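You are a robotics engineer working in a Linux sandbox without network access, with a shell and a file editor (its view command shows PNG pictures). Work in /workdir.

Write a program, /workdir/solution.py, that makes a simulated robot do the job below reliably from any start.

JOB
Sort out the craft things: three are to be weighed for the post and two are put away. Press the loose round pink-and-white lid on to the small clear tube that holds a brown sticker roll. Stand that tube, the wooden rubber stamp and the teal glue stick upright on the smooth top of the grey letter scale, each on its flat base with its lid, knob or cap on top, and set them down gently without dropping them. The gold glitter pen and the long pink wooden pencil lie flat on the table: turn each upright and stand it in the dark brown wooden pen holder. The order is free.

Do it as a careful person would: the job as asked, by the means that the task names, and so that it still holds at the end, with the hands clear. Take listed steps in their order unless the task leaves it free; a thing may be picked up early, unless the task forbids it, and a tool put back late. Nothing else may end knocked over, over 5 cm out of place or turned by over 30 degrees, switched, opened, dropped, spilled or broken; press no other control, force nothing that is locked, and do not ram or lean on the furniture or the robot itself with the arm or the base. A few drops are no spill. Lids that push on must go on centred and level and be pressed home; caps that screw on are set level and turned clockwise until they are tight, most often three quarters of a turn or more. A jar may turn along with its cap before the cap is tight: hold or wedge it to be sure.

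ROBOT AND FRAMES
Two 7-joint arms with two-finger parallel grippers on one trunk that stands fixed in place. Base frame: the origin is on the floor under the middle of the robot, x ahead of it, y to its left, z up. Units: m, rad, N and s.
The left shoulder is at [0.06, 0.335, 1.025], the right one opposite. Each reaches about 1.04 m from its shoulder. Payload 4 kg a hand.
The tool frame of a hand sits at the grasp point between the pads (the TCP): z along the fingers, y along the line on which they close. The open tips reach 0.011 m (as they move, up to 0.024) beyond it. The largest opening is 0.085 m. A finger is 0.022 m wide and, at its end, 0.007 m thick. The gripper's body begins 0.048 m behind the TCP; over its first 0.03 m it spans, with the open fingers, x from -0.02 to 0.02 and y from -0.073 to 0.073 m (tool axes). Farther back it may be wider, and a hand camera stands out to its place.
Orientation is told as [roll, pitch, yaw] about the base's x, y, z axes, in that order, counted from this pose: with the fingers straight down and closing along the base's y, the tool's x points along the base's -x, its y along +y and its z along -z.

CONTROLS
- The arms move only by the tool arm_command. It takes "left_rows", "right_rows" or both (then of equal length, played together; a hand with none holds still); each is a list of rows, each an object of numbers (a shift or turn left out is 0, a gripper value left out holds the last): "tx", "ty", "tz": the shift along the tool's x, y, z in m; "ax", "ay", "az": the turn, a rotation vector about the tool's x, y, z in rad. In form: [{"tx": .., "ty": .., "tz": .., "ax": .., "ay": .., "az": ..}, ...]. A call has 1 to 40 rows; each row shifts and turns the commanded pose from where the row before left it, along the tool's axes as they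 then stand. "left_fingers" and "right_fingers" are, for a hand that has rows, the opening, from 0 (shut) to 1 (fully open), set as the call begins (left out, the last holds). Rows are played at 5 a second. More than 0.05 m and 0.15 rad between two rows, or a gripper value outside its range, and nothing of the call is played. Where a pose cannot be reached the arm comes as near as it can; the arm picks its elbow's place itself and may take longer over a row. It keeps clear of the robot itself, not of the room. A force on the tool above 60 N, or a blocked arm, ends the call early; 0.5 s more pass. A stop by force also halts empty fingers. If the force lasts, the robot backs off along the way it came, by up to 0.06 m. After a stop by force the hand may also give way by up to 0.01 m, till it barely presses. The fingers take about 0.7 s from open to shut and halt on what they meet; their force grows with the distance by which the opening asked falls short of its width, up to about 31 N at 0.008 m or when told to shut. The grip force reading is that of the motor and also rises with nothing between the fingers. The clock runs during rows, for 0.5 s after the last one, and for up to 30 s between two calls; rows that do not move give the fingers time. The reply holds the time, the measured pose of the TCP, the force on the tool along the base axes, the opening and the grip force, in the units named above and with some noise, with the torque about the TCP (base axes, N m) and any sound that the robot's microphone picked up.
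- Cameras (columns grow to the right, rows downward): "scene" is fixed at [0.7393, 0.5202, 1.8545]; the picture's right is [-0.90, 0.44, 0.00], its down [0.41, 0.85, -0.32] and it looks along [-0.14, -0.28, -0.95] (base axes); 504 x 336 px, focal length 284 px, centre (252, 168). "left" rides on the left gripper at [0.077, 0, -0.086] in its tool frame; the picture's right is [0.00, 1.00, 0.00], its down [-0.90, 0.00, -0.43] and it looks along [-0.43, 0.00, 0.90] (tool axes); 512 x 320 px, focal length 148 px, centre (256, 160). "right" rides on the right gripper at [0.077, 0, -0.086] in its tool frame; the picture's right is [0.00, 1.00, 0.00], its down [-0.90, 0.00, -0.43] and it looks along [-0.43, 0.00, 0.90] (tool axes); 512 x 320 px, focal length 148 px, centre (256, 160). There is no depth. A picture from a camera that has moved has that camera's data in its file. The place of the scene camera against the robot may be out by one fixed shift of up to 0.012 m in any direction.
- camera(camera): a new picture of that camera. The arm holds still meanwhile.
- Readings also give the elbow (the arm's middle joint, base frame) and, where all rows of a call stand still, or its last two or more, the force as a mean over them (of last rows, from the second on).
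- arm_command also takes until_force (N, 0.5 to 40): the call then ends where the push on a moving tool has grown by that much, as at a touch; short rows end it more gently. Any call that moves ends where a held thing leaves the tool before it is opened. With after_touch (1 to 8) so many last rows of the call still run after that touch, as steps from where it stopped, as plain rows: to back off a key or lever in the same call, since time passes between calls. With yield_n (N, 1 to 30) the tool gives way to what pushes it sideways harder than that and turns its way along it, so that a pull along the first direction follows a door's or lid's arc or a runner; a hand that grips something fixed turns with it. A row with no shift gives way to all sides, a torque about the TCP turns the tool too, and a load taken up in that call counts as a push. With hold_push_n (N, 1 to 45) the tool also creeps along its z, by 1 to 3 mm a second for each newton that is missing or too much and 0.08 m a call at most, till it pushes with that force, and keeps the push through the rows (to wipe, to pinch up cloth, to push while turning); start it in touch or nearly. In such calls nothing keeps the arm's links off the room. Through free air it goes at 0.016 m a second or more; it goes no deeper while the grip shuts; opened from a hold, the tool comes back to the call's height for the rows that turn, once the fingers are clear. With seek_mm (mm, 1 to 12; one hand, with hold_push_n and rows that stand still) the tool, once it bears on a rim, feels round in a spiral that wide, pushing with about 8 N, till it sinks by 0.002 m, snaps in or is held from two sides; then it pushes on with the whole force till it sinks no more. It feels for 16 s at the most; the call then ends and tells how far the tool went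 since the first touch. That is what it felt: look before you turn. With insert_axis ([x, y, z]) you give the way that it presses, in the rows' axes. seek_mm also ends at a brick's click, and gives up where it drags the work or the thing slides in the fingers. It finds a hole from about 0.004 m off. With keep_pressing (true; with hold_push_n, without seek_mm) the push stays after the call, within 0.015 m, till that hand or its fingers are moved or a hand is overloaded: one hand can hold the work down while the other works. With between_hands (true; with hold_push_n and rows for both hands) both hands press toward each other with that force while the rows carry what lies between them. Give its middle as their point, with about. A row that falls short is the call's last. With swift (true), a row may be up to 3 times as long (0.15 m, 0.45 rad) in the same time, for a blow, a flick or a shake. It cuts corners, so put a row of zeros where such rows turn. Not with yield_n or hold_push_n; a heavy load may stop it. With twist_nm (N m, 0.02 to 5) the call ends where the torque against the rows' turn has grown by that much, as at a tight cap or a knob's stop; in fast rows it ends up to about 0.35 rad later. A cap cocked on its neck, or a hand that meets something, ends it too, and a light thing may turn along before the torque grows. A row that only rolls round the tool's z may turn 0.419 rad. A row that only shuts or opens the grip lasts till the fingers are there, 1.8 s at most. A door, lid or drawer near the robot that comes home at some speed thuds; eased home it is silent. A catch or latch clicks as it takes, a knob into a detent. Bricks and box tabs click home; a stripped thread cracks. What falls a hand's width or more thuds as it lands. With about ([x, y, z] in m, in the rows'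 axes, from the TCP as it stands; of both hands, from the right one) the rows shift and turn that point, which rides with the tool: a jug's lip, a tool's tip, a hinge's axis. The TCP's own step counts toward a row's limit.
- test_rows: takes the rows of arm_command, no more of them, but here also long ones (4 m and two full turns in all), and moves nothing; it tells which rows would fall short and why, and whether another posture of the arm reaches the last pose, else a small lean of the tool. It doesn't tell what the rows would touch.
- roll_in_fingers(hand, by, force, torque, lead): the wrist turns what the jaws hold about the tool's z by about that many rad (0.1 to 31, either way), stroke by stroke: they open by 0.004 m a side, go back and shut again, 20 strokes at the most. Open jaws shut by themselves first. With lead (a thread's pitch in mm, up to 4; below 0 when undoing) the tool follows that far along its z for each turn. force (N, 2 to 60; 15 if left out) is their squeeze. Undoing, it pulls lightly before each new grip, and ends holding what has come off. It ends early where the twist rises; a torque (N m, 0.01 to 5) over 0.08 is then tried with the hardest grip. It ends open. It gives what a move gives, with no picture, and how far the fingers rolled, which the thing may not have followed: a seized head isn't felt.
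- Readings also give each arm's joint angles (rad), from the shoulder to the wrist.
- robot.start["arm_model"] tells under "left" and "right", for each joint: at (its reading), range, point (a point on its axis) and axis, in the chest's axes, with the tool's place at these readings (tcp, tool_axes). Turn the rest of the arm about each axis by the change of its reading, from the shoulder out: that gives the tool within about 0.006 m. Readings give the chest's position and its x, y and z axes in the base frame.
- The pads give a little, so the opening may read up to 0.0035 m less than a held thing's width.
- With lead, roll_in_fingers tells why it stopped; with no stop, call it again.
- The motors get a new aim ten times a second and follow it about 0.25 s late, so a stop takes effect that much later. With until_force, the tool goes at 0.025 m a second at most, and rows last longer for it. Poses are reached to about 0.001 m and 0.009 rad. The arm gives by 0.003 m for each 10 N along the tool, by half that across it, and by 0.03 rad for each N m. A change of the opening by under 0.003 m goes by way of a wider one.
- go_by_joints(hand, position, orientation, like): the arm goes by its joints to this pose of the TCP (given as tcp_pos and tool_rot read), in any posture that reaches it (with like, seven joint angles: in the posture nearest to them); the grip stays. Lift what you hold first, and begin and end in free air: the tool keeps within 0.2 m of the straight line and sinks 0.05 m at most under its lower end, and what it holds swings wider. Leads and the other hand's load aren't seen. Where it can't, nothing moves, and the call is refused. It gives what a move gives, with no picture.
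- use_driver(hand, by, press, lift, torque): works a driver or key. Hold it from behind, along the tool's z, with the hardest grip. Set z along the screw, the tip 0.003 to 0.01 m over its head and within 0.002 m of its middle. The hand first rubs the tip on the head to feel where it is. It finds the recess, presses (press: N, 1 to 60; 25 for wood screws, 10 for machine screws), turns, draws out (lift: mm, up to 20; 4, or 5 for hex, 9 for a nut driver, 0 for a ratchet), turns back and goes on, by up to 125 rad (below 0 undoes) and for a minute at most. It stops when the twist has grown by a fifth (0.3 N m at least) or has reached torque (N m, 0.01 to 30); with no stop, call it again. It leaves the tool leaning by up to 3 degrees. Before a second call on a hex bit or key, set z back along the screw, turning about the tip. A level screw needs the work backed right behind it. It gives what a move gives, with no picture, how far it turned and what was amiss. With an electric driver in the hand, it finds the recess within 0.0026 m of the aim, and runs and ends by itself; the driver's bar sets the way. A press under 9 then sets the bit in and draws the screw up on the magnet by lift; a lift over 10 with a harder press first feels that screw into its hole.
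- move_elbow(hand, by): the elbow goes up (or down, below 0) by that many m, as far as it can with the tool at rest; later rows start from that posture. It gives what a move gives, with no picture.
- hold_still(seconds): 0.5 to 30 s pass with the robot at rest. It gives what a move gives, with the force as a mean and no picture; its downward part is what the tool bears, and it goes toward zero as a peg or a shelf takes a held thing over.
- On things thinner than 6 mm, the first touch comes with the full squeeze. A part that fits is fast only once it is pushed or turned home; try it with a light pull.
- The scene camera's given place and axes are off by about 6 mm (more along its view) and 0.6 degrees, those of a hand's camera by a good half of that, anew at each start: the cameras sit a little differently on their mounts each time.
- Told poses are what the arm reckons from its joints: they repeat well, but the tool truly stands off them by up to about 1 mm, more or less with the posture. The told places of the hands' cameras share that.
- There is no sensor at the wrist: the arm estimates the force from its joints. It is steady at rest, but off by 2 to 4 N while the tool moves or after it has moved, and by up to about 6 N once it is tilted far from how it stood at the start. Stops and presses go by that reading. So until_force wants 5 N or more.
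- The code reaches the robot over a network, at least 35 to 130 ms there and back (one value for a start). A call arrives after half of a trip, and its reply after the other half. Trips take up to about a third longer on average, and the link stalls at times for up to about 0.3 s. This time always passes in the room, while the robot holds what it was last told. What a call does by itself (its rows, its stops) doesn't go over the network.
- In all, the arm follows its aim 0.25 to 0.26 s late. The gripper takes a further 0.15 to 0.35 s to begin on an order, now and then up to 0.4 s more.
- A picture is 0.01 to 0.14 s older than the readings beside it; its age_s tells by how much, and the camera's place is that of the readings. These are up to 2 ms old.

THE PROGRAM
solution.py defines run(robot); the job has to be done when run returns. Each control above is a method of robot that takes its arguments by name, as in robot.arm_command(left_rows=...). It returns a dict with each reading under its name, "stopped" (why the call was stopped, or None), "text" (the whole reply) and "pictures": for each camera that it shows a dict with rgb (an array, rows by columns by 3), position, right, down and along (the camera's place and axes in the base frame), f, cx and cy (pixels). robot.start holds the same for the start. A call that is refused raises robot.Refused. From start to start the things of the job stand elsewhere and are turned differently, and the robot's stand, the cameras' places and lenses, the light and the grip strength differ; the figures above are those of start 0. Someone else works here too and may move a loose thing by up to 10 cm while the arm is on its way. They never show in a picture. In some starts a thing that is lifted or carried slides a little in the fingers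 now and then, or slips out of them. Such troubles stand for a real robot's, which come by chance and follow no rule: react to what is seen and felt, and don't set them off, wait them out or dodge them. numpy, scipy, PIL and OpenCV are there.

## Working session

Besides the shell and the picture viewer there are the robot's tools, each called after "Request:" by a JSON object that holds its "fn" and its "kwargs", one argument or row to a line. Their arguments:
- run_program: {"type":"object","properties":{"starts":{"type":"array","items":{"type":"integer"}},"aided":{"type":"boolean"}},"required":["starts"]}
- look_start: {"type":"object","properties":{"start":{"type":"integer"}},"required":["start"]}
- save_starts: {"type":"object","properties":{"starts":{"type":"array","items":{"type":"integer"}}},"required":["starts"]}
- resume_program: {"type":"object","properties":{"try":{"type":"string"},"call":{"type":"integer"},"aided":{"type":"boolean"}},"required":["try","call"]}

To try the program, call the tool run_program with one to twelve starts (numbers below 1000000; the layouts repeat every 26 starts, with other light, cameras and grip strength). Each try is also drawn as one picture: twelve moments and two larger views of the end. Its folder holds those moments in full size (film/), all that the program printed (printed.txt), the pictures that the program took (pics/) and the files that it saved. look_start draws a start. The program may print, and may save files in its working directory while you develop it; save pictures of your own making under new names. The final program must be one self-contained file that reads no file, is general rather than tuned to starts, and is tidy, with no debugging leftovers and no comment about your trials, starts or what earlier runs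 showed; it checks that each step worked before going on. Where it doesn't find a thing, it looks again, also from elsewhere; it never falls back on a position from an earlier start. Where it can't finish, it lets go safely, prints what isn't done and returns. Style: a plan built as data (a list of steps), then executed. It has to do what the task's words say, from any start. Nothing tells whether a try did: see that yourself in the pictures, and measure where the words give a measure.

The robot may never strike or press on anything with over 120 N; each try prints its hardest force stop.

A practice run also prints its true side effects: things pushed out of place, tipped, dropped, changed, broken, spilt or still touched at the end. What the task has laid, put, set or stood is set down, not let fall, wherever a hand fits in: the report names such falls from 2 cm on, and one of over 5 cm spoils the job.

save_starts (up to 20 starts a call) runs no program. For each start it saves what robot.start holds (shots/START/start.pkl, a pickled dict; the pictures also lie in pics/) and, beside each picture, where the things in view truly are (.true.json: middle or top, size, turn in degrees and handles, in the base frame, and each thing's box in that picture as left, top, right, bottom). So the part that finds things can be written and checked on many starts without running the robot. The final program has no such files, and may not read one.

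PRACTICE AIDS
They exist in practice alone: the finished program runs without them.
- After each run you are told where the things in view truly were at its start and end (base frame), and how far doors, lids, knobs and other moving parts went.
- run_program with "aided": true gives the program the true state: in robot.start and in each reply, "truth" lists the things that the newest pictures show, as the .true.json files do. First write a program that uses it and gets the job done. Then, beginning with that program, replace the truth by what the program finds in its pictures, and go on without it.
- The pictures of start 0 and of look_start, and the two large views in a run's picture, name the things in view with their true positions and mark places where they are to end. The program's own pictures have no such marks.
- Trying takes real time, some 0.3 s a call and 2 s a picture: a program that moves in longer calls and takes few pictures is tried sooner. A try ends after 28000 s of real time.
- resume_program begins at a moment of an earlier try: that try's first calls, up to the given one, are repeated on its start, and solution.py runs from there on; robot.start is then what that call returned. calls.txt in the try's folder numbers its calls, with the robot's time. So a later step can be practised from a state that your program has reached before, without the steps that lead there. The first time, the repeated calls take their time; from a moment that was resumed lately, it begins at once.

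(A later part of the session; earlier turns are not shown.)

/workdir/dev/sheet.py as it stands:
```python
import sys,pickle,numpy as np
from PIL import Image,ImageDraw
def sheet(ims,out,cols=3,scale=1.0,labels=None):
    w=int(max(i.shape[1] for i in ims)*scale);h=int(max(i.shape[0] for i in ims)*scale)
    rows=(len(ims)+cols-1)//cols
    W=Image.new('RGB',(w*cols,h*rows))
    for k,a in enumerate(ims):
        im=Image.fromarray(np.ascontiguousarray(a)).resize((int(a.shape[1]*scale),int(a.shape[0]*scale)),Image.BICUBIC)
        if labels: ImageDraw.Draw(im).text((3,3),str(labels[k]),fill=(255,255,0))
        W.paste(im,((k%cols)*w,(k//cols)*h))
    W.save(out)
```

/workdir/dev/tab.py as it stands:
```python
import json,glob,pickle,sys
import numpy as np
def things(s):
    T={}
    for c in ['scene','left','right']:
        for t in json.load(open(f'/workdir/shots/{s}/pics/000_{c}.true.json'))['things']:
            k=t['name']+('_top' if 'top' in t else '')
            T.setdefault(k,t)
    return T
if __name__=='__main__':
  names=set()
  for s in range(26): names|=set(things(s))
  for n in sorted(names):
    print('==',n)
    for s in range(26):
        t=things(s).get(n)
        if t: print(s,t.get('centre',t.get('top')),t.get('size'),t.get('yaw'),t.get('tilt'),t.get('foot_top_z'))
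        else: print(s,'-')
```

```bash
cd /workdir/dev; cat p_vision.py
```

```text
# ---------------------------------------------------------------- pictures

# Mixes of the red, green and blue channels.
BRIGHT, RED, WARM, COPPER = (1 / 3, 1 / 3, 1 / 3), (1.0, 0.0, 0.0), (1.0, 0.0, -1.0), (1.0, -1.0, 0.0)
TEAL, WOOD, BROWN = (-1.0, 0.6, 0.4), (1.4, 0.0, -0.6), (2.0, -0.7, -0.7)
MOUNT = np.array([[0.0, 1.0, 0.0], [-np.cos(CAMERA_LEAN), 0.0, -np.sin(CAMERA_LEAN)],
                  [-np.sin(CAMERA_LEAN), 0.0, np.cos(CAMERA_LEAN)]])    # a hand camera's axes on the tool


def grid(xs, ys, z):
    x, y = np.meshgrid(xs, ys, indexing="ij")
    return np.c_[x.ravel(), y.ravel(), np.full(x.size, z)]


def mean_seen(values, least=0.5):
    """The mean over the last axis of what is in view; zero where too little is."""
    seen = np.isfinite(values)
    return np.where(seen, values, 0).sum(-1) / np.maximum(seen.sum(-1), 1) * (seen.mean(-1) >= least)


def between(value, low, high, soft):
    """One within the bounds, falling to zero at this distance outside them."""
    return np.clip(1 + np.minimum(value - low, high - value) / soft, 0, 1)


class View:
    """A picture that is read at points of the room. Colours are logarithms, the table's being zero."""

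    def __init__(self, picture, shift=(0, 0, 0), gap=None):
        self.axes = np.array([picture[key] for key in ("right", "down", "along")], float)
        self.origin = np.array(picture["position"]) + np.array(shift) @ self.axes
        self.focal, self.centre = picture["f"], np.array([picture["cx"], picture["cy"]]) - 0.5
        lens = np.array([[self.focal, 0, self.centre[0]], [0, self.focal, self.centre[1]], [0, 0, 1]])
        self.projection = lens @ self.axes @ np.c_[np.eye(3), -self.origin]
        self.colour = np.log(np.asarray(picture["rgb"], np.float32) + 10)
        if gap is not None:
            self.hide_hand(gap, np.array(shift))
        spots = self.read(grid(np.arange(0.56, 0.79, 0.008), np.arange(-0.55, 0.7, 0.008), TABLE))
        spots = spots[np.isfinite(spots[:, 0])]
        if len(spots) > 20:
            darker = spots[np.argsort(spots.sum(1))][len(spots) // 6:len(spots) * 3 // 5]
            self.colour -= np.median(darker - darker.mean(1, keepdims=True), axis=0) + darker.mean()

    def hide_hand(self, gap, shift):
        tip, half = tip_reach(gap), gap / 2
        parts = [[(x, y, z) for x in (-0.03, 0.032) for y in (-0.04, 0.04) for z in (-0.062, -0.08)]]
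        for side in (-1, 1):
            parts.append([(x, side * (half + y), tip - back) for x in (-0.012, 0.012)
                          for y, back in ((-0.001, -0.001), (0.009, -0.001), (-0.001, 0.04), (0.018, 0.04))])
            parts.append([(x, side * y, z) for x in (-0.02, 0.02) for y, z in (
                (half + 0.003, tip - 0.036), (half + 0.034, tip - 0.04), (0.066, -0.07), (0.006, -0.076))])
        mask = np.zeros(self.colour.shape[:2], np.uint8)
        for part in parts:
            local = (np.array(part) - CAMERA_AT) @ MOUNT.T - shift
            corners = self.centre + self.focal * local[:, :2] / np.maximum(local[:, 2:], 0.01)
            cv2.fillConvexPoly(mask, cv2.convexHull(np.round(corners).astype(np.int32)), 1)
        self.colour[cv2.dilate(mask, np.ones((3, 3))) > 0] = np.nan

    def pixel_size(self, point):
        return abs((point - self.origin) @ self.axes[2]) / self.focal

    def read(self, points, mix=None):
        """The colour at the points, or a mix of its channels; NaN where they are out of view."""
        count = points.size // 3
        padded = np.zeros((count // 1024 + 1, 1024, 3), np.float32)
        padded.reshape(-1, 3)[:count] = points.reshape(-1, 3)
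        pixels = cv2.perspectiveTransform(padded, self.projection)
        values = cv2.remap(self.colour, pixels, None, cv2.INTER_LINEAR, borderValue=(np.nan,) * 3)
        values = values.reshape(-1, 3)[:count]
        return values.reshape(points.shape) if mix is None else (values @ np.float32(mix)).reshape(points.shape[:-1])

    def edges(self, points, normals, mix, reach):
        """How far along each normal the mix falls most steeply, and how steeply."""
        steps = np.linspace(-reach, reach, 25)
        width = 0.7 * self.pixel_size(points.mean(0))
        line = points[:, None] + steps[:, None] * normals[:, None]
        inner, outer = (np.exp(self.read(line + way * width * normals[:, None], mix)) for way in (-1, 1))
        fall = np.nan_to_num(inner - outer)
        strength = fall.max(1)
        near = np.abs(steps - steps[fall.argmax(1)][:, None]) <= 2 * width
        weight = np.maximum(fall - 0.5 * strength[:, None], 0) * near + 1e-9
        return weight @ steps / weight.sum(1), strength * np.isfinite(inner - outer).all(1)


# ---------------------------------------------------------------- what things look like

def circle(radius, z, count=16, sign=1):
    """An outline: rows of a point and its outward normal."""
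    normals = np.array([bearing(angle) for angle in np.arange(count) * 2 * np.pi / count])
    return np.c_[radius * normals + z * UP, sign * normals]


def disc(radius, z):
    return np.r_[circle(0.4 * radius, z, 4), circle(radius, z, 10)][:, :3]


def sides(half_x, half_y, z, counts, corner=0.0, sign=1):
    """The outline of a rectangle, with so many points on its sides along x and along y."""
    rows = []
    for way in (-1, 1):
        rows += [(x, way * half_y, z, 0, sign * way, 0) for x in np.linspace(corner - half_x, half_x - corner, counts[0])]
        rows += [(way * half_x, y, z, sign * way, 0, 0) for y in np.linspace(corner - half_y, half_y - corner, counts[1])]
    return np.array(rows)


@dataclass
class Look:
    """A thing as seen from above: an outline within which a mix of colours is higher, and its tint."""
    outline: np.ndarray
    mix: tuple
    contrast: float
    inside: float           # how far within the outline its colour is read
    patch: np.ndarray       # points at which the tint is read
    tint: tuple             # bounds on brightness, red over green, green over blue
    yaws: tuple = (0.0,)
    room: float = 0.04      # at this distance there is mostly bare table


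def half_turn(count):
    return tuple(np.arange(count) * np.pi / count)


LOOKS = {
    "scale": Look(sides(0.11, 0.085, 0.018, (13, 11), 0.025), BRIGHT, 0.4, 0.008,
                  grid(np.linspace(-0.05, 0.09, 4), np.linspace(-0.06, 0.06, 4), 0.018),
                  ((0.4, 3), (-0.12, 0.08), (-0.1, 0.1)), tuple(np.linspace(-0.8, 0.8, 21)), 0.15),
    "holder": Look(np.r_[sides(0.019, 0.039, 0.079, (4, 9), 0.004), sides(0.016, 0.036, 0.079, (4, 9), 0.004, -1)],
                   BROWN, 0.2, 0.0015, sides(0.0175, 0.0375, 0.079, (3, 7), 0.004)[:, :3],
                   ((-0.3, 0.5), (0.13, 0.45), (0.06, 0.3)), tuple(np.linspace(-0.8, 0.8, 13)), 0.07),
    "tube": Look(np.r_[circle(0.0138, 0.05, 20), circle(0.0082, 0.05, 8, -1)], BRIGHT, 0.35, 0.0028,
                 disc(0.011, 0.05), ((0.6, 3), (-0.1, 0.06), (-0.1, 0.08))),
    "lid": Look(circle(0.0158, 0.007, 24), RED, 0.6, 0.003, disc(0.011, 0.007), ((0.4, 3), (0.12, 0.4), (0.05, 0.26))),
    "closed tube": Look(circle(0.0158, 0.059, 24), RED, 0.4, 0.003, disc(0.011, 0.059), ((0.2, 3), (0.12, 0.4), (0.05, 0.26))),
    "stamp": Look(sides(0.031, 0.015, 0.02, (8, 4), 0.003), WOOD, 0.5, 0.004,
                  np.r_[disc(0.008, 0.064), grid((-0.025, -0.02, 0.02, 0.025), (-0.008, 0.008), 0.02)],
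                  ((0.3, 3), (0.1, 0.4), (0.22, 0.6)), half_turn(18), 0.055),
    "glue stick": Look(circle(0.012, 0.088), TEAL, 0.3, 0.004, disc(0.006, 0.09), ((-0.3, 3), (-1.5, -0.25), (-0.2, 0.2))),
    "glitter pen": Look(sides(0.055, 0.005, 0.006, (14, 0)), RED, 0.4, 0.004, grid(np.linspace(-0.05, 0.05, 14), [0], 0.008),
                        ((0.3, 3), (0.0, 0.33), (0.1, 0.5)), half_turn(60)),
    "pencil": Look(sides(0.088, 0.0036, 0.004, (20, 0)), RED, 0.4, 0.0036, grid(np.linspace(-0.07, 0.07, 14), [0], 0.006),
                   ((0.4, 3), (-0.15, 0.6), (-0.05, 0.3)), half_turn(90)),
}


def placed(places, yaw, points):
    """Points of a thing, for each of several places of it."""
    return places[:, None] + points @ turn(yaw * UP).T


def tint_of(view, look, places, yaw):
    red, green, blue = mean_seen(np.moveaxis(view.read(placed(places, yaw, look.patch)), -1, 0), 0.4)
    return (red + green + blue) / 3, red - green, green - blue


def tint_match(view, look, places, yaw):
    return np.prod([between(value, *bounds, soft) for value, bounds, soft
                    in zip(tint_of(view, look, places, yaw), look.tint, (0.4, 0.1, 0.12))], axis=0)


def outline_match(view, look, places, yaw):
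    """The share of the outline that shows at each of the places."""
    points, normals = look.outline[:, :3], look.outline[:, 3:]
    outside = max(0.003, 1.5 * view.pixel_size(places.mean(0)))
    step = (view.read(placed(places, yaw, points - look.inside * normals), look.mix)
            - view.read(placed(places, yaw, points + outside * normals), look.mix))
    return mean_seen(np.clip(step / look.contrast, -0.5, 1) + 0.02 * step, 0.4)


def is_table(colours):
    red, green, blue = np.moveaxis(colours, -1, 0)
    return (green < 0.6) & (np.abs(red - green) < 0.12) & (np.abs(green - blue) < 0.12)


def on_bare_table(view, look, places):
    around = view.read(placed(places, 0, circle(look.room, 0, 20)[:, :3]))
    return mean_seen(np.where(np.isfinite(around[..., 0]), is_table(around), np.nan), 0.25) > 0.25


def rough_matches(view, look, places, yaws, count=4):
    """The best separate matches among the places, as (place, yaw)."""
    scores, turned = np.zeros(len(places)), np.zeros(len(places))
    for yaw in yaws:
        match = tint_match(view, look, places, yaw)
        rows = np.flatnonzero(match > 0.3)
        if len(rows):
            match = outline_match(view, look, places[rows], yaw) * (0.5 + 0.5 * match[rows])
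            better = match > scores[rows]
            scores[rows[better]], turned[rows[better]] = match[better], yaw
    for _ in range(count):
        best = scores.argmax()
        if scores[best] > 0.25:
            yield places[best], turned[best]
        scores = scores * (np.linalg.norm(places - places[best], axis=1) > look.room)


def snap_to_edges(view, look, place, yaw):
    """Shifts and turns an outline till it lies on the edges in the picture."""
    pixel = view.pixel_size(place + look.outline[0, 2] * UP)
    for reach in (max(0.003, 1.5 * pixel), 1.5 * pixel, 1.2 * pixel):
        points, normals = (look.outline[:, k:k + 3] @ turn(yaw * UP).T for k in (0, 3))
        offsets, strength = view.edges(place + points, normals, look.mix, reach + 0.001)
        trust = np.minimum(strength / (np.percentile(strength, 60) + 1e-6), 1).clip(0)
        effect = np.c_[normals[:, :2], np.cross(points, normals)[:, 2] / look.room, np.ones(len(points))]
        change = np.zeros(4)
        for _ in range(5):
            weight = trust / (1 + ((offsets - effect @ change) / (0.6 * pixel)) ** 2)
            change = np.linalg.solve(effect.T * weight @ effect + 0.02 * np.eye(4), effect.T * weight @ offsets)
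        place, yaw = place + [*change[:2], 0], yaw + change[2] / look.room
    return place, yaw


def ridge(view, points, across):
    """How plainly a rod stands out at the points from what lies to both sides: 0 to 1, NaN if unclear."""
    middle = np.mean([view.read(points + share * across) for share in (-0.15, 0, 0.15)], axis=0)
    beside = view.read(np.stack([points - across, points + across]))
    step, bare = middle - beside, is_table(beside)
    shows = np.where(bare, np.maximum(step @ WARM / 0.25, step @ BRIGHT / 0.5), np.linalg.norm(step, axis=-1) / 0.5)
    shows = np.clip(shows.min(0), 0, 1)
    return np.where(bare.all(0) | (shows > 0.6), shows, np.nan)


def fit_rod(view, name, place, yaw):
    """Finds the ends of a rod along its line; gives how well its length fits, its place and yaw."""
    length, width = RODS[name]
    steps = np.arange(-0.2, 0.2, 0.001)
    line = place + width / 2 * UP + steps[:, None] * bearing(yaw)
    shows = ridge(view, line, (width / 2 + max(0.003, 1.5 * view.pixel_size(place))) * bearing(yaw + np.pi / 2))
    middles = steps[np.abs(steps) < 0.06]
    gain = (np.abs(steps - middles[:, None]) < length / 2) @ np.nan_to_num(shows - 0.35) - np.abs(middles)
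    middle = middles[gain > gain.max() - 0.3].mean()
    place = place + middle * bearing(yaw)

    def stretch(values, start, end):
        return np.array([mean_seen(values[(start < way * (steps - middle)) & (way * (steps - middle) < end)], 0.2)
                         for way in (-1, 1)])

    if name == "glitter pen":       # its x axis points away from the copper clip
        copper = view.read(line + 0.002 * UP, COPPER)
        clip = stretch(copper, 0.028, 0.053) + stretch(copper, 0.027, 0.037) - stretch(copper, 0.009, 0.019)
        if DEBUG is not None: DEBUG.append(abs(clip[1] - clip[0]))
        yaw += np.pi * (clip[1] > clip[0])
    overrun = stretch(shows, length / 2 + 0.004, length / 2 + 0.02).max()
    return mean_seen(shows[np.abs(steps - middle) < length / 2], 0.3) ** 2 * min(1.5 - overrun, 1), place, yaw


DEBUG = None


def matches(view, name, near, radius, yaws=None):
    """Places of a thing within the radius, on the level of near, as (score, thing), the best first."""
    look = LOOKS[name]
    pitch = np.clip(view.pixel_size(near), 0.002, 0.003) * (2 if name == "scale" else 1)
    steps = np.arange(-radius, radius + pitch / 2, pitch)
    places = near + grid(steps, steps, 0)
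    places = places[(np.linalg.norm(places - near, axis=1) <= radius) & (0.4 < places[:, 0]) & (places[:, 0] < 0.98)]
    if radius > 0.03 and len(places):
        if name != "holder":
            places = places[view.read(places + look.patch[0, 2] * UP, look.mix) > 0.1]
        places = places[on_bare_table(view, look, places)] if len(places) else places
    found = []
    for place, yaw in rough_matches(view, look, places, yaws or look.yaws) if len(places) else ():
        place, yaw = snap_to_edges(view, look, place, yaw)
        fit = 1.0
        if name in RODS:
            fit, place, yaw = fit_rod(view, name, place, yaw)
            place, yaw = snap_to_edges(view, look, place, yaw)
        score = fit * outline_match(view, look, place[None], yaw) * tint_match(view, look, place[None], yaw)
        found.append((float(score[0]), Thing(name, place, yaw)))
    return sorted(found, key=lambda item: -item[0])


def best_match(view, name, near, radius, least, yaws=None, others=()):
    """The thing where it matches best, if it matches well enough where no other thing stands."""
    for score, thing in matches(view, name, near, radius, yaws):
        if score > least and all(other.distance(thing.place[None])[0] > 0.002 for other in others):
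            return thing
    return None


def top_shows(view, thing):
    """Whether the colour of an upright thing's top shows where it should."""
    steps = np.arange(-0.008, 0.009, 0.002)
    return tint_match(view, LOOKS[thing.name], thing.place + grid(steps, steps, 0), thing.yaw).max() > 0.7


def free_half(view, holder):
    """The half of the holder, as the sign of its y, that is dark and so empty."""
    def brightness(half):
        points = grid(np.linspace(-0.012, 0.012, 12), half * np.linspace(0.005, 0.032, 14), HOLDER_RIM - TABLE)
        return mean_seen(view.read(placed(holder.place[None], holder.yaw, points)[0], BRIGHT))
    return min((1, -1), key=brightness)


def warm_width(view, holder, half):
    """How wide the gold and pink things are, together, that lean over the far wall of a half of the holder."""
    points = grid(np.linspace(0.026, 0.04, 8), half * np.arange(-0.008, 0.06, 0.001), HOLDER_RIM - TABLE)
    return 0.068 * np.mean(view.read(placed(holder.place[None], holder.yaw, points), WARM) > 0.2)
```

```bash
cd /workdir/dev; cat p_job.py
```

```text
# ---------------------------------------------------------------- the job

SAFE_HEIGHT = 0.90          # a TCP this high passes over all that stands on the table or the scale
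LIFT = 0.034                # upright things are carried this far over the table
DESK = np.array([0.68, 0.05, TABLE])        # the middle of what the arms reach of the table
LOW_VIEW, VIEW, HIGH_VIEW = 0.94, 1.01, 1.09   # heights of a hand's camera
TRIES = 4


class Job:
    """What is known of the things, and the skills that the plan is made of."""

    def __init__(self, robot):
        self.robot = robot
        self.arms = {side: Arm(robot, side) for side in ("left", "right")}
        self.things = {}
        self.load = None        # balls in the tool frame that fill what is being carried
        self.taken_from = None  # the arm that carries it, its name, the pose and the gap of the grip
        self.half = None        # the half of the holder that was free
        self.filled = {}        # for each stowed rod, how much stuck out of the holder before it
        self.weighed = set()

    # ------------------------------------------------------------ getting about

    def others(self, *names):
        return [thing for name, thing in self.things.items() if name not in names]

    def body(self, gap):
        return hand_balls(gap) if self.load is None else np.vstack([hand_balls(gap), self.load])

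    def take_arm(self, side):
        """The arm of this side, with the other one out of its way."""
        self.park(self.arms["left" if side == "right" else "right"])
        return self.arms[side]

    def arm_for(self, point):
        return self.take_arm("left" if point[1] > 0.05 else "right")

    def park(self, arm):
        place = np.array([0.36, np.copysign(0.52, arm.shoulder[1]), 1.02])
        if np.linalg.norm(arm.place - place) > 0.02:
            self.travel(arm, (place, attitude(arm.outward(place))), gap=FULL_GAP)

    def travel(self, arm, goal, *skip, floor=SAFE_HEIGHT, gap=None, step=0.04, via=()):
        """Goes to the goal by the lowest way that keeps clear of the things."""
        body, things = self.body(max(arm.gap, gap or 0)), self.others(*skip) + [Thing("table", DESK)]
        wanted = min(0.015, clearance([arm.pose], body, things), clearance([goal], body, things)) - 0.002
        routes = []
        for height in np.arange(floor, 1.12, 0.02):
            stops = [(at_height(place, max(place[2], height)), axes) for place, axes in (arm.pose, *via, goal)]
            route = stops[int(arm.place[2] > height - 0.003):] + [goal] * int(goal[0][2] < height)
            routes.append((clearance(arm.path(route, 0.015, 0.1), body, things), route))
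            if routes[-1][0] >= wanted:
                break
        arm.move(*max(routes, key=lambda item: item[0])[1], step=step, gap=gap)

    def best_pose(self, arm, choices, body, *skip, rise=0.03):
        """Of (cost, place, axes) choices, the cheapest pose that is in reach and has room."""
        things, rated = self.others(*skip), []
        for cost, place, axes in choices:
            if min(arm.spare_reach(place, axes), arm.spare_reach(place + rise * UP, axes)) >= 0:
                room = clearance([(place + z * UP, axes) for z in (0, 0.015, 0.035, 0.07)], body, things)
                rated.append((cost + 150 * max(0.012 - room, 0) + 20 * (room < 0.001), place, axes))
        if not rated:
            raise Setback(f"the {arm.side} arm does not reach there")
        return min(rated, key=lambda item: item[0])[1:]

    # ------------------------------------------------------------ looking

    def overview(self):
        for arm in self.arms.values():
            self.park(arm)
        return View(self.robot.camera(camera="scene")["pictures"]["scene"])

    def look_down(self, arm, point, swivel=0.0, lowest=VIEW):
        """A view from straight over the point, from as low as there is room."""
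        choices = []
        for height, offset in product(np.arange(lowest, 1.2, 0.02), (0, -0.4, 0.4)):
            axes = attitude(arm.outward(point) + swivel + offset, CAMERA_LEAN)
            place = arm.within_reach(at_height(point, height) - axes @ CAMERA_AT, axes)
            place -= 0.006 * bearing(arm.outward(place))
            choices.append((10 * height + abs(offset), place, axes))
        self.travel(arm, self.best_pose(arm, choices, hand_balls(FULL_GAP), rise=0), gap=FULL_GAP)
        return arm.look()

    def leads(self, name, height):
        """Places and heights from which to look for a thing: where it was, where the scene camera has it, all over."""
        if name in self.things:
            yield self.things[name].place, height
            yield self.things[name].place, HIGH_VIEW
        for score, thing in matches(self.overview(), name, DESK, 0.8)[:3]:
            if score > 0.2:
                yield thing.place, VIEW
        for y, x in product(np.arange(-0.55, 0.7, 0.18), (0.58, 0.76)):
            yield np.array([x, y, TABLE]), HIGH_VIEW

    def locate(self, name, side=None, lowest=VIEW):
        """Finds a thing with a hand's camera straight over it; gives the arm, the thing and the view."""
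        others = self.others(name, *(("pens in holder", *self.filled) if name == "holder" else ()))
        for near, height in self.leads(name, lowest):
            for _ in range(3):
                arm = self.take_arm(side) if side else self.arm_for(near)
                view = self.look_down(arm, near, lowest=height)
                found = best_match(view, name, near, 0.14, 0.45, others=others)
                if found is None:
                    break
                if np.linalg.norm(found.place - near) < 0.03 and height < HIGH_VIEW:
                    self.things[name] = found
                    return arm, found, view
                near, height = found.place, lowest
        self.things.pop(name, None)
        raise Lost(f"the {name} is nowhere to be seen")

    def calibrate(self, side):
        """Finds how a hand's camera sits on its mount, by viewing the scale from three sides."""
        arm, scale, _ = self.locate("scale", side)
        effects, places = [], []
        for swivel in (-1.3, 0.0, 1.3):
            view = self.look_down(arm, scale.place, swivel)
            found = best_match(view, "scale", scale.place, 0.025, 0.6)
            if found is None:
                raise Setback("the scale is out of sight")
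            effects.append(np.c_[np.eye(2), -view.axes[:2, :2].T])
            places.append(found.place[:2])
        fit, misfit, *_ = np.linalg.lstsq(np.vstack(effects), np.concatenate(places), rcond=None)
        if misfit[0] > 0.004 ** 2:
            raise Setback("the views of the scale disagree")
        arm.camera_shift = arm.camera_shift + [*fit[2:], 0]

    def calibrated(self, side):
        return self.arms[side].camera_shift.any()

    def sketch(self):
        """Finds the things roughly in the scene camera's picture, so as to keep clear of them."""
        view = self.overview()
        for name in LOOSE + ("scale", "holder"):
            found = best_match(view, name, DESK, 0.8, 0.3, others=self.others(name))
            if found is not None:
                self.things[name] = found

    def sketched(self):
        return bool(self.things)

    def survey(self):
        """Finds each thing exactly, going along the table."""
        _, holder, view = self.locate("holder")
        half = free_half(view, holder)
        self.things["pens in holder"] = replace(holder, blocks=[(0.019, -0.018 * half, 0.014, 0.018, 0.004, 0.155)])
        for name in sorted(LOOSE, key=lambda name: self.things[name].place[1] if name in self.things else 1):
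            with suppress(Lost):
                self.locate(name)
        self.half = half

    def surveyed(self):
        return self.half is not None

    # ------------------------------------------------------------ picking up

    def upright_grips(self, arm, thing):
        width, height = GRIPS[thing.name]
        flat = height < 0.01
        for offset, lean in product(np.linspace(-1.5, 1.5, 11), (0.1, 0.2, 0.3, 0.45) if flat else (0.3, 0.45, 0.65)):
            axes = attitude(arm.outward(thing.place) + offset, lean)
            if flat:
                place = thing.place + (tip_depth(axes, width) + 0.001) * UP
                place[:2] -= 0.016 * axes[:2, 2]
            else:
                place = thing.point(0, 0, height) - 0.006 * axes[:, 2]
            yield 0.5 * abs(offset) + 3 * abs(lean - (0.1 if flat else 0.45)), place, axes

    def rod_grips(self, arm, thing):
        length, width = RODS[thing.name]
        ends = (np.pi,) if thing.name == "glitter pen" else (0, np.pi)      # the pen's button stays on top
        insets = (0.04, 0.05) if thing.name == "glitter pen" else (0.035, 0.05)
        for end, lean, roll, inset in product(ends, np.linspace(-0.3, 0.3, 7), np.linspace(-0.3, 0.3, 7), insets):
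            axes = attitude(thing.yaw + end, -lean, roll)
            point = thing.place + (length / 2 - inset) * bearing(thing.yaw + end) + width / 2 * UP
            height = thing.place[2] + tip_depth(axes, width + 0.006) + 0.0005
            place = point + axes[:, 2] * (height - point[2]) / axes[2, 2]
            yield 0.3 * abs(arm.twist(place, axes)) + max(3 * lean, -8 * lean) + 6 * abs(roll) + 20 * inset, place, axes

    def pick(self, name):
        """Grips a thing, having checked from close by that it is still there; gives the arm and the thing."""
        width = RODS[name][1] if name in RODS else GRIPS[name][0]
        grips = self.rod_grips if name in RODS else self.upright_grips
        opening, rise = width + 0.022, 0.03 if name in RODS or name == "lid" else 0.06
        arm, thing, _ = self.locate(name, lowest=LOW_VIEW if name == "glitter pen" else VIEW)
        place, axes = self.best_pose(arm, grips(arm, thing), hand_balls(opening), name)
        self.travel(arm, (arm.within_reach(place + rise * UP, axes), axes), gap=opening)
        close = best_match(arm.look(), name, thing.place, 0.012, 0.25, [thing.yaw])
        if close is None or np.linalg.norm((close.place - thing.place) @ axes * [0.4, 1, 0]) > 0.006:
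            raise Setback(f"the {name} is no longer under the hand")
        arm.move((place + rise / 2 * UP, axes), (place + 0.004 * UP, axes), step=0.015, within=0.0015)
        arm.move((place, axes), within=0.001)
        if abs(arm.grip(0) - width) > 0.005:
            arm.grip(opening)
            arm.shift(rise * UP)
            raise Setback(f"the fingers did not close on the {name}")
        balls = thing.balls()
        self.load = np.c_[(balls[:, :3] - arm.place) @ arm.axes, balls[:, 3]]
        self.taken_from = arm, name, arm.pose, arm.gap
        return arm, thing

    def check_grip(self):
        arm, name, _, gap = self.taken_from
        if arm.gap < gap - 0.004:
            self.load = None
            raise Setback(f"the {name} slipped out of the fingers")

    def let_go(self, arm, by):
        arm.grip(arm.gap + by)
        self.load = None

    def put_back(self):
        """Sets down what is still held where it was taken from."""
        if self.load is not None:
            arm, name, (place, axes), _ = self.taken_from
            self.travel(arm, (place + 0.025 * UP, axes), name, floor=place[2] + LIFT, step=0.025)
            arm.touch(place, axes, force=5)
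            self.let_go(arm, 0.02)
            arm.shift(0.06 * UP)

    # ------------------------------------------------------------ skills

    def stow(self, name, slot):
        """Turns a pen or pencil upright and stands it in the holder."""
        _, holder, view = self.locate("holder")
        before, slot = warm_width(view, holder, self.half), slot * self.half
        arm, rod = self.pick(name)
        length, width = RODS[name]
        place, axes = arm.pose
        down = bearing(rod.yaw) * -np.sign(bearing(rod.yaw) @ axes[:, 0])
        tip = (rod.place + width / 2 * UP + length / 2 * down - place) @ axes * [1, 0, 1]
        pitch = np.arcsin(down @ axes[:, 2])
        arm.move((arm.within_reach(place + 0.03 * UP, axes), axes), step=0.01)
        self.check_grip()

        tilt = turn(0.12 * bearing(holder.yaw + np.pi / 2))     # it is to lean on the far wall, like the others
        way = tilt @ -UP
        mouth = holder.point(0.001, slot, HOLDER_RIM - TABLE)
        foot = mouth + way * (HOLDER_FLOOR - HOLDER_RIM) / way[2]
        choices = []
        for offset in np.linspace(-0.9, 0.9, 13):
            axes = tilt @ attitude(holder.yaw + offset, np.pi / 2 - pitch)
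            choices.append((abs(offset) + 2 * abs(arm.twist(foot, axes)), foot - axes @ tip, axes))
        place, axes = self.best_pose(arm, choices, hand_balls(width + 0.01), name, rise=0.1)
        above = mouth - 0.025 * way - axes @ tip
        ahead = bearing(heading_of(axes[:, 2]))
        turning = arm.place + np.clip(0.62 - arm.place[0], 0, 0.1) * bearing(0)
        via = [(at_height(turning, SAFE_HEIGHT), attitude(arm.outward(turning), -pitch)),
               (at_height(above - 0.05 * ahead, above[2]), attitude(arm.outward(above), 1.4 - pitch))]
        self.travel(arm, (above - 0.03 * ahead, axes), name, via=via, step=0.03)
        self.check_grip()
        arm.move((above, axes), step=0.015, within=0.001)
        arm.touch(place - 0.005 * way, axes, step=0.004)
        self.check_grip()
        if (place - arm.place) @ way > 0.025:
            arm.move((above, axes), step=0.01)
            raise Setback(f"the {name} did not go into the holder")
        self.let_go(arm, 0.01)
        self.filled[name] = before
        self.things[name] = replace(holder, blocks=[(0.012 + length / 12, slot, length / 12, 0.004, 0.005, length)])
        arm.move((arm.place - 0.04 * ahead, axes), step=0.015)
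        arm.move((at_height(arm.place, 1.0), attitude(arm.outward(arm.place), 1.4 - pitch)))

    def stowed(self, name, _):
        if name in self.filled:
            _, holder, view = self.locate("holder")
            if warm_width(view, holder, self.half) < self.filled[name] + 0.006:
                del self.filled[name], self.things[name]
        return name in self.filled

    def close_tube(self):
        """Presses the lid on to the tube till it snaps home."""
        _, tube, _ = self.locate("tube")
        arm, lid = self.pick("lid")
        place, axes = arm.pose
        held = (lid.place - place) @ axes * [1, 0, 1]
        arm.move((place + 0.02 * UP, axes), step=0.01)
        self.check_grip()
        seat = tube.point(0, 0, TUBE_HEIGHT) - axes @ held
        self.travel(arm, (seat + 0.02 * UP, axes), "lid", floor=seat[2] + 0.02, step=0.03)
        self.check_grip()
        arm.move((seat + 0.005 * UP, axes), step=0.01, within=0.0006)
        arm.heard = ""
        arm.touch(seat - 0.012 * UP, axes, force=18, step=0.001)
        if "snap" not in arm.heard:
            arm.move((seat + 0.02 * UP, axes), step=0.01)
            raise Setback("the lid did not snap on")
        self.let_go(arm, 0.02)
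        del self.things["lid"], self.things["tube"]
        self.things["closed tube"] = replace(tube, name="closed tube")
        arm.move((arm.place + 0.03 * UP, axes))

    def tube_closed(self):
        return "closed tube" in self.things

    def weigh(self, name, spot):
        """Stands an upright thing on the scale's pan."""
        if name == "closed tube" and not self.tube_closed():
            raise Lost("the tube has no lid on")
        _, scale, _ = self.locate("scale")
        arm, thing = self.pick(name)
        place, axes = arm.pose
        held = (thing.place - place) @ axes * [1, 0, 1]
        arm.move((place + LIFT * UP, axes), step=0.01)
        self.check_grip()
        foot = scale.point(PAN_AHEAD + spot[0], spot[1], SCALE_TOP - TABLE)
        choices = []
        for offset in np.linspace(-1.2, 1.2, 9):
            turned = turn((arm.outward(foot) + offset - swing_and_yaw(axes)[1]) * UP) @ axes
            choices.append((abs(offset), foot - turned @ held, turned))
        goal, turned = self.best_pose(arm, choices, self.body(arm.gap + 0.02), name, "scale")
        self.travel(arm, (at_height(goal, place[2] + LIFT), turned), name, "scale", floor=place[2] + LIFT, step=0.025)
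        self.check_grip()
        arm.touch(goal - 0.008 * UP, turned, force=5, step=0.0015)
        self.check_grip()
        self.let_go(arm, 0.02)
        self.things[name] = replace(thing, place=foot, yaw=thing.yaw + heading_of((turned @ axes.T)[:, 0]))
        self.weighed.add(name)
        arm.move((arm.place + 0.06 * UP, turned), step=0.015)

    def on_scale(self, name, _):
        if name in self.weighed:
            thing = self.things[name]
            if not top_shows(self.look_down(self.arm_for(thing.place), thing.place), thing):
                self.weighed.remove(name)
        return name in self.weighed

    # ------------------------------------------------------------ working through the plan

    def achieve(self, step):
        """Works at a step till its check holds; tells whether it does."""
        for tries_left in range(TRIES, -1, -1):
            try:
                self.put_back()
                if step.check(self, *step.arguments):
                    return True
                if tries_left:
                    step.skill(self, *step.arguments)
            except (Setback, self.robot.Refused) as setback:
                print(f"{step.words}: {setback}")
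                if isinstance(setback, Lost):
                    break
        return False

    def withdraw(self):
        with suppress(Setback, self.robot.Refused):
            self.put_back()
        for arm in self.arms.values():
            with suppress(Setback, self.robot.Refused):
                self.park(arm)


Step = namedtuple("Step", "words skill check arguments")

PREPARE = [
    Step("get an overview", Job.sketch, Job.sketched, ()),
    Step("calibrate the left camera", Job.calibrate, Job.calibrated, ("left",)),
    Step("calibrate the right camera", Job.calibrate, Job.calibrated, ("right",)),
    Step("find the things", Job.survey, Job.surveyed, ()),
]

# A rod's slot is along the holder from its middle, a spot is on the pan from its middle.
PLAN = [
    Step("stand the glitter pen in the holder", Job.stow, Job.stowed, ("glitter pen", 0.026)),
    Step("stand the pencil in the holder", Job.stow, Job.stowed, ("pencil", 0.013)),
    Step("press the lid on to the tube", Job.close_tube, Job.tube_closed, ()),
    Step("stand the tube on the scale", Job.weigh, Job.on_scale, ("closed tube", (0.0, -0.042))),
    Step("stand the stamp on the scale", Job.weigh, Job.on_scale, ("stamp", (0.028, 0.022))),
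    Step("stand the glue stick on the scale", Job.weigh, Job.on_scale, ("glue stick", (-0.038, 0.03))),
]


def run(robot):
    job = Job(robot)
    for step in PREPARE:
        job.achieve(step)
    for _ in range(2):          # the second pass checks that everything still holds
        undone = [step.words for step in PLAN if not job.achieve(step)]
    job.withdraw()
    print("Not done: " + "; ".join(undone) if undone else "The job is done.")
```

```bash
cd /workdir/dev; cat p_log.py vlib.py data.py; ls ../runs | tail -20; ls ../runs/012_start21
```

```text
# DEV LOGGING
import pickle, sys, time
NAMES={'sticker tube':'tube','sticker tube lid':'lid','rubber stamp':'stamp','glue stick':'glue stick','glitter pen':'glitter pen','pencil':'pencil','letter scale':'scale','pen holder':'holder'}
def true_things(r):
    t=r.get('truth') or []; t=t['things'] if isinstance(t,dict) else t
    return {NAMES[x['name']]:x for x in t if 'centre' in x and x['name'] in NAMES}
def tplace(n,x): return np.array([*x['centre'][:2],x['foot_top_z'][0]])-(0.005*bearing(np.radians(x['yaw'])) if n=='glitter pen' else 0)
class Proxy:
    def __init__(s,robot): s.r=robot; s.start=robot.start; s.Refused=robot.Refused; s.known=true_things(robot.start); s.n=0; s.t=0; s.last={}
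    def __getattr__(s,k): return getattr(s.r,k)
    def arm_command(s,**k):
        r=s.r.arm_command(**k); s.t=r['time_s']; s.last=r
        h=[l for l in r['text'].splitlines() if l.startswith('heard')]
        if h: log('HEARD',h,stack())
        if r['stopped'] and 'until_force' not in k: log('STOPPED',r['stopped'],stack())
        return r
    def camera(s,camera,tag=None):
        r=s.r.camera(camera=camera); t=true_things(r); st=stack()
        for n in t:
            if n in s.known and tag is None and n not in s.touched and np.linalg.norm(np.subtract(t[n]['centre'],s.known[n]['centre']))>0.006: log('MOVED',n,s.known[n]['centre'],t[n]['centre'],t[n]['tilt'],st)
        s.known.update(t); s.touched-=set(t) if tag is None else set()
        pickle.dump(dict(cam=camera,tag=tag or st[0],name=st[1],pic=r['pictures'][camera],reading={k:v for k,v in s.last.items() if k not in('pictures','text','truth')},truth=dict(s.known),seen=list(t),shift=JOB.arms[camera].camera_shift if camera!='scene' else None),open(f'shot{s.n:03d}.pkl','wb')); s.n+=1
        return r
    touched=set()
def stack():
    f=sys._getframe(2); out=[]; name=None
    while f:
        if f.f_code.co_name in('locate','pick','stow','weigh','close_tube','calibrate','sketch','leads','on_scale','put_back','let_go','touch','grip','park'):
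            out.append(f.f_code.co_name); name=name or f.f_locals.get('name')
        f=f.f_back
    return '<'.join(out[:2]),name
def log(*a): print(f'{PROXY.t:6.1f} #{PROXY.n}',*a)
def wrapm(n,after=None,before=None):
    f=getattr(Job,n)
    def g(self,*a,**k):
        if before: before(self,*a)
        r=f(self,*a,**k)
        if after: after(self,r,*a)
        return r
    setattr(Job,n,g)
def _loc(j,r,name,*a):
    n='tube' if name=='closed tube' else name; x=PROXY.known.get(n)
    if x:
        e=(r[1].place-tplace(n,x))[:2]*1000; dy=np.degrees(wrap(r[1].yaw-np.radians(x['yaw']+(90 if n in('scale','holder') else 0))))
        if n!='glitter pen': dy=(dy+90)%180-90
        if n in('lid','tube','glue stick'): dy=0
        log('BADLOC' if (np.linalg.norm(e)>3.5 and r[0].camera_shift.any()) or abs(dy)>4 else 'loc',name,r[0].side,e.round(1),round(dy,1))
def _inhand(j,tag):
    arm,name,*_=j.taken_from; n='tube' if name=='closed tube' else name
    PROXY.touched|={n,'lid'} if n=='tube' else {n}
    if not PROXY.known: return
    x=true_things(PROXY.camera(arm.side,tag)).get(n)
    if not x: return log('unseen',name,tag,arm.gap)
    v=((np.array(x['centre'])-arm.place)@arm.axes*1000).round(1)
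    if tag=='gripped': j.v=v
    extra=('off tube',(np.subtract(x['centre'],PROXY.known['tube']['centre'])*1000).round()) if n=='lid' else ()
    log('SLID' if np.linalg.norm(v-j.v)>3.2 else 'held',name,tag,'gap',arm.gap,v,x['centre'],'tilt',x['tilt'],*extra)
wrapm('locate',_loc)
wrapm('pick',lambda j,r,*a:_inhand(j,'gripped'))
wrapm('check_grip',before=lambda j:_inhand(j,'check'))
wrapm('let_go',before=lambda j,*a:j.taken_from[1]=='lid' and _inhand(j,'pressed'))
wrapm('calibrate',lambda j,r,side:log('shift',side,(j.arms[side].camera_shift*1000).round(1)))
wrapm('sketch',lambda j,r:log('sketch',[n for n in LOOSE+('scale','holder') if n not in j.things or n in PROXY.known and np.linalg.norm(j.things[n].place-tplace(n,PROXY.known[n]))>0.035]))
PREPARE=[s._replace(skill=getattr(Job,s.skill.__name__)) for s in PREPARE]
_init=Job.__init__
def init(self,robot):
    global JOB; JOB=self; _init(self,robot)
Job.__init__=init
_ww=warm_width
def warm_width(*a):
    r=_ww(*a); log('warm',round(r,3)); return r
_run=run
def run(robot):
    global PROXY
    sys.stdout=open('out.txt','w',buffering=1); PROXY=Proxy(robot); _run(PROXY)
import sys; sys.path.insert(0,'/workdir/dev')
from data import *
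for f in ('p_head','p_motion','p_things','p_vision'): exec(compile(open(f'/workdir/dev/{f}.py').read(),f,'exec'))
def tpos(n,x):
    p=np.array([*x['centre'][:2],x['foot_top_z'][0]])
    return p-(0.005*bearing(np.radians(x['yaw'])) if n=='glitter pen' else 0), np.radians(x['yaw']+(90 if n in('scale','holder') else 0))
import pickle,glob,sys,numpy as np,cv2
sys.path.insert(0,'/workdir/dev')
from tab import things
from sheet import sheet
NAMES={'sticker tube':'tube','sticker tube lid':'lid','rubber stamp':'stamp','glue stick':'glue stick','glitter pen':'glitter pen','pencil':'pencil','letter scale':'scale','pen holder':'holder'}
def start(n):
    d=pickle.load(open(f'/workdir/shots/{n}/start.pkl','rb')); T={NAMES[k]:v for k,v in things(n).items() if k in NAMES}
    sc=np.array(T['scale']['centre'])
    T.setdefault('lid',dict(centre=[sc[0]+.07,sc[1]-.17,.753],yaw=-90,tilt=0,foot_top_z=[.75,.757]))
    T.setdefault('holder',dict(centre=[sc[0]+.05,sc[1]-.3,.789],yaw=-90,tilt=0,foot_top_z=[.75,.829]))
    return d,T
def shots(pat='*'):
    for f in sorted(glob.glob(f'/workdir/runs/{pat}/shot*.pkl')):
        s=pickle.load(open(f,'rb')); s['file']=f[14:-4]; yield s
def rect(p,c,z,half,pitch):
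    g=np.arange(half,-half,-pitch); X,Y=np.meshgrid(c[0]+g,c[1]+g,indexing='ij')
    P=np.stack([X,Y,X*0+z],-1)-p['position']; d=P@p['along']
    return cv2.remap(p['rgb'],(p['cx']+p['f']*(P@p['right'])/d-.5).astype('f4'),(p['cy']+p['f']*(P@p['down'])/d-.5).astype('f4'),cv2.INTER_CUBIC)
010_start15
010_start16
010_start6
010_start7
010_start8
010_start9
011_start17
011_start18
012_start19
012_start20
012_start21
012_start22
012_start23
012_start24
012_start25
012_start26
012_start27
012_start28
012_start29
012_start30
calls.txt
film
film.png
out.txt
pics
printed.txt
shot000.pkl
shot001.pkl
shot002.pkl
shot003.pkl
shot004.pkl
shot005.pkl
shot006.pkl
shot007.pkl
shot008.pkl
shot009.pkl
shot010.pkl
shot011.pkl
shot012.pkl
shot013.pkl
shot014.pkl
shot015.pkl
shot016.pkl
shot017.pkl
shot018.pkl
shot019.pkl
shot020.pkl
shot021.pkl
shot022.pkl
shot023.pkl
shot024.pkl
shot025.pkl
shot026.pkl
shot027.pkl
shot028.pkl
shot029.pkl
shot030.pkl
shot031.pkl
shot032.pkl
shot033.pkl
shot034.pkl
shot035.pkl
shot036.pkl
shot037.pkl
shot038.pkl
shot039.pkl
shot040.pkl
shot041.pkl
shot042.pkl
shot043.pkl
shot044.pkl
shot045.pkl
shot046.pkl
shot047.pkl
shot048.pkl
shot049.pkl
shot050.pkl
shot051.pkl
shot052.pkl
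shot053.pkl
shot054.pkl
shot055.pkl
shot056.pkl
shot057.pkl
shot058.pkl
shot059.pkl
shot060.pkl
shot061.pkl
shot062.pkl
shot063.pkl
shot064.pkl
shot065.pkl
shot066.pkl
shot067.pkl
shot068.pkl
shot069.pkl
shot070.pkl
shot071.pkl
shot072.pkl
shot073.pkl
shot074.pkl
shot075.pkl
shot076.pkl
shot077.pkl
shot078.pkl
shot079.pkl
shot080.pkl
shot081.pkl
shot082.pkl
shot083.pkl
shot084.pkl
shot085.pkl
shot086.pkl
shot087.pkl
shot088.pkl
shot089.pkl
shot090.pkl
shot091.pkl
shot092.pkl
shot093.pkl
shot094.pkl
shot095.pkl
shot096.pkl
shot097.pkl
shot098.pkl
shot099.pkl
shot100.pkl
shot101.pkl
shot102.pkl
shot103.pkl
shot104.pkl
shot105.pkl
shot106.pkl
shot107.pkl
shot108.pkl
shot109.pkl
shot110.pkl
shot111.pkl
shot112.pkl
shot113.pkl
shot114.pkl
shot115.pkl
shot116.pkl
shot117.pkl
shot118.pkl
shot119.pkl
shot120.pkl
shot121.pkl
shot122.pkl
shot123.pkl
shot124.pkl
shot125.pkl
solution.py
```

```bash
cd /workdir/runs; for s in 21 25 30; do echo == $s; grep -n "pencil" 012_start$s/out.txt | cut -c1-190 | head -16; done
```

```text
== 21
12:  80.5 #16 loc pencil left [-1.7 -0.2] -0.0
24: 133.2 #26 loc pencil left [-1.4 -0. ] -0.1
25: 143.9 #28 held pencil gripped gap 0.0068 [-63.1  -0.5  20.6] [0.723, 0.552, 0.754] tilt 4
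26: 145.4 #29 held pencil check gap 0.0068 [-63.1   0.2  20.6] [0.723, 0.553, 0.784] tilt 3
27: 157.1 #30 held pencil check gap 0.0068 [-63.8  -0.1  21.2] [0.676, -0.213, 0.948] tilt 86
28: 164.1 #31 held pencil check gap 0.0068 [-63.1  -0.2  21.9] [0.685, -0.237, 0.854] tilt 86
33: 192.2 #37 BADLOC pencil right [100.  -22.9] -24.9
34:stand the pencil in the holder: the pencil is no longer under the hand
37: 220.6 #45 BADLOC pencil right [ 99.1 -57.5] -25.4
38:stand the pencil in the holder: the fingers did not close on the pencil
41: 258.3 #52 BADLOC pencil right [ 99.  -57.9] -25.5
42:stand the pencil in the holder: the pencil is no longer under the hand
44: 270.9 #54 MOVED pencil [0.668, -0.219, 0.829] [0.678, -0.22, 0.828] 104 ('locate<pick', 'lid')
70:stand the pencil in the holder: the holder is nowhere to be seen
71:Not done: stand the glitter pen in the holder; stand the pencil in the holder
== 25
12:  78.7 #16 loc pencil left [-0.7 -1.6] -0.1
24: 132.3 #26 loc pencil left [-0.6 -2.1] -0.0
25: 142.2 #28 held pencil gripped gap 0.0068 [-60.2   0.3  20.9] [0.591, 0.447, 0.754] tilt 0
26: 143.7 #29 held pencil check gap 0.0068 [-60.8   0.7  20.6] [0.592, 0.446, 0.784] tilt 0
27: 154.0 #30 held pencil check gap 0.0068 [-61.9  -0.5  21.3] [0.678, -0.267, 0.951] tilt 86
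28: 161.8 #31 held pencil check gap 0.0068 [-61.5  -0.1  21.6] [0.685, -0.292, 0.854] tilt 86
33: 239.1 #55 BADLOC pencil right [100.2 -35.9] -24.4
34:stand the pencil in the holder: the pencil is no longer under the hand
37: 251.7 #58 BADLOC pencil right [ 99.7 -43.8] -24.5
38:stand the pencil in the holder: the pencil is no longer under the hand
41: 282.0 #67 BADLOC pencil right [101.2 -14.6] -23.6
42:stand the pencil in the holder: the pencil is no longer under the hand
53: 319.0 #77 MOVED pencil [0.637, -0.276, 0.826] [0.66, -0.28, 0.827] 123 ('pick<weigh', 'closed tube')
76: 426.9 #104 MOVED pencil [0.657, -0.282, 0.826] [0.649, -0.26, 0.827] 126 ('locate<pick', 'glitter pen')
84: 495.3 #125 MOVED pencil [0.649, -0.26, 0.827] [0.656, -0.264, 0.828] 122 ('locate<stow', 'holder')
87: 544.1 #144 MOVED pencil [0.656, -0.264, 0.828] [0.651, -0.26, 0.827] 129 ('locate<pick', 'glitter pen')
== 30
12:  78.1 #16 loc pencil left [ 0.6 -0.3] 0.0
24: 131.8 #26 loc pencil left [0.1 0.7] 0.1
25: 136.8 #26 MOVED pencil [0.771, 0.41, 0.754] [0.821, 0.374, 0.753] 29 ('pick<stow', 'pencil')
26:stand the pencil in the holder: the pencil is no longer under the hand
29: 153.2 #30 loc pencil left [ 0.5 -0.2] 0.1
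30: 163.4 #32 held pencil gripped gap 0.0069 [-62.5   0.1  21.4] [0.821, 0.373, 0.754] tilt 55
31: 164.9 #33 held pencil check gap 0.0069 [-61.9  -0.4  22. ] [0.821, 0.373, 0.784] tilt 55
32: 175.6 #34 held pencil check gap 0.0069 [-62.5  -0.2  21.6] [0.727, -0.264, 0.95] tilt 83
33: 184.1 #35 held pencil check gap 0.0069 [-62.9   0.2  21. ] [0.734, -0.288, 0.852] tilt 83
38: 225.0 #44 BADLOC pencil right [95.7  7. ] -8.4
39:stand the pencil in the holder: the fingers did not close on the pencil
40: 243.2 #45 MOVED pencil [0.722, -0.336, 0.836] [0.716, -0.334, 0.833] 116 ('locate<stow', 'holder')
43: 300.5 #70 BADLOC pencil right [95.1 15.9] 6.9
44:stand the pencil in the holder: the pencil is no longer under the hand
74: 451.0 #108 BADLOC pencil right [94.9 16.2] 6.9
75:stand the pencil in the holder: the pencil is no longer under the hand
```

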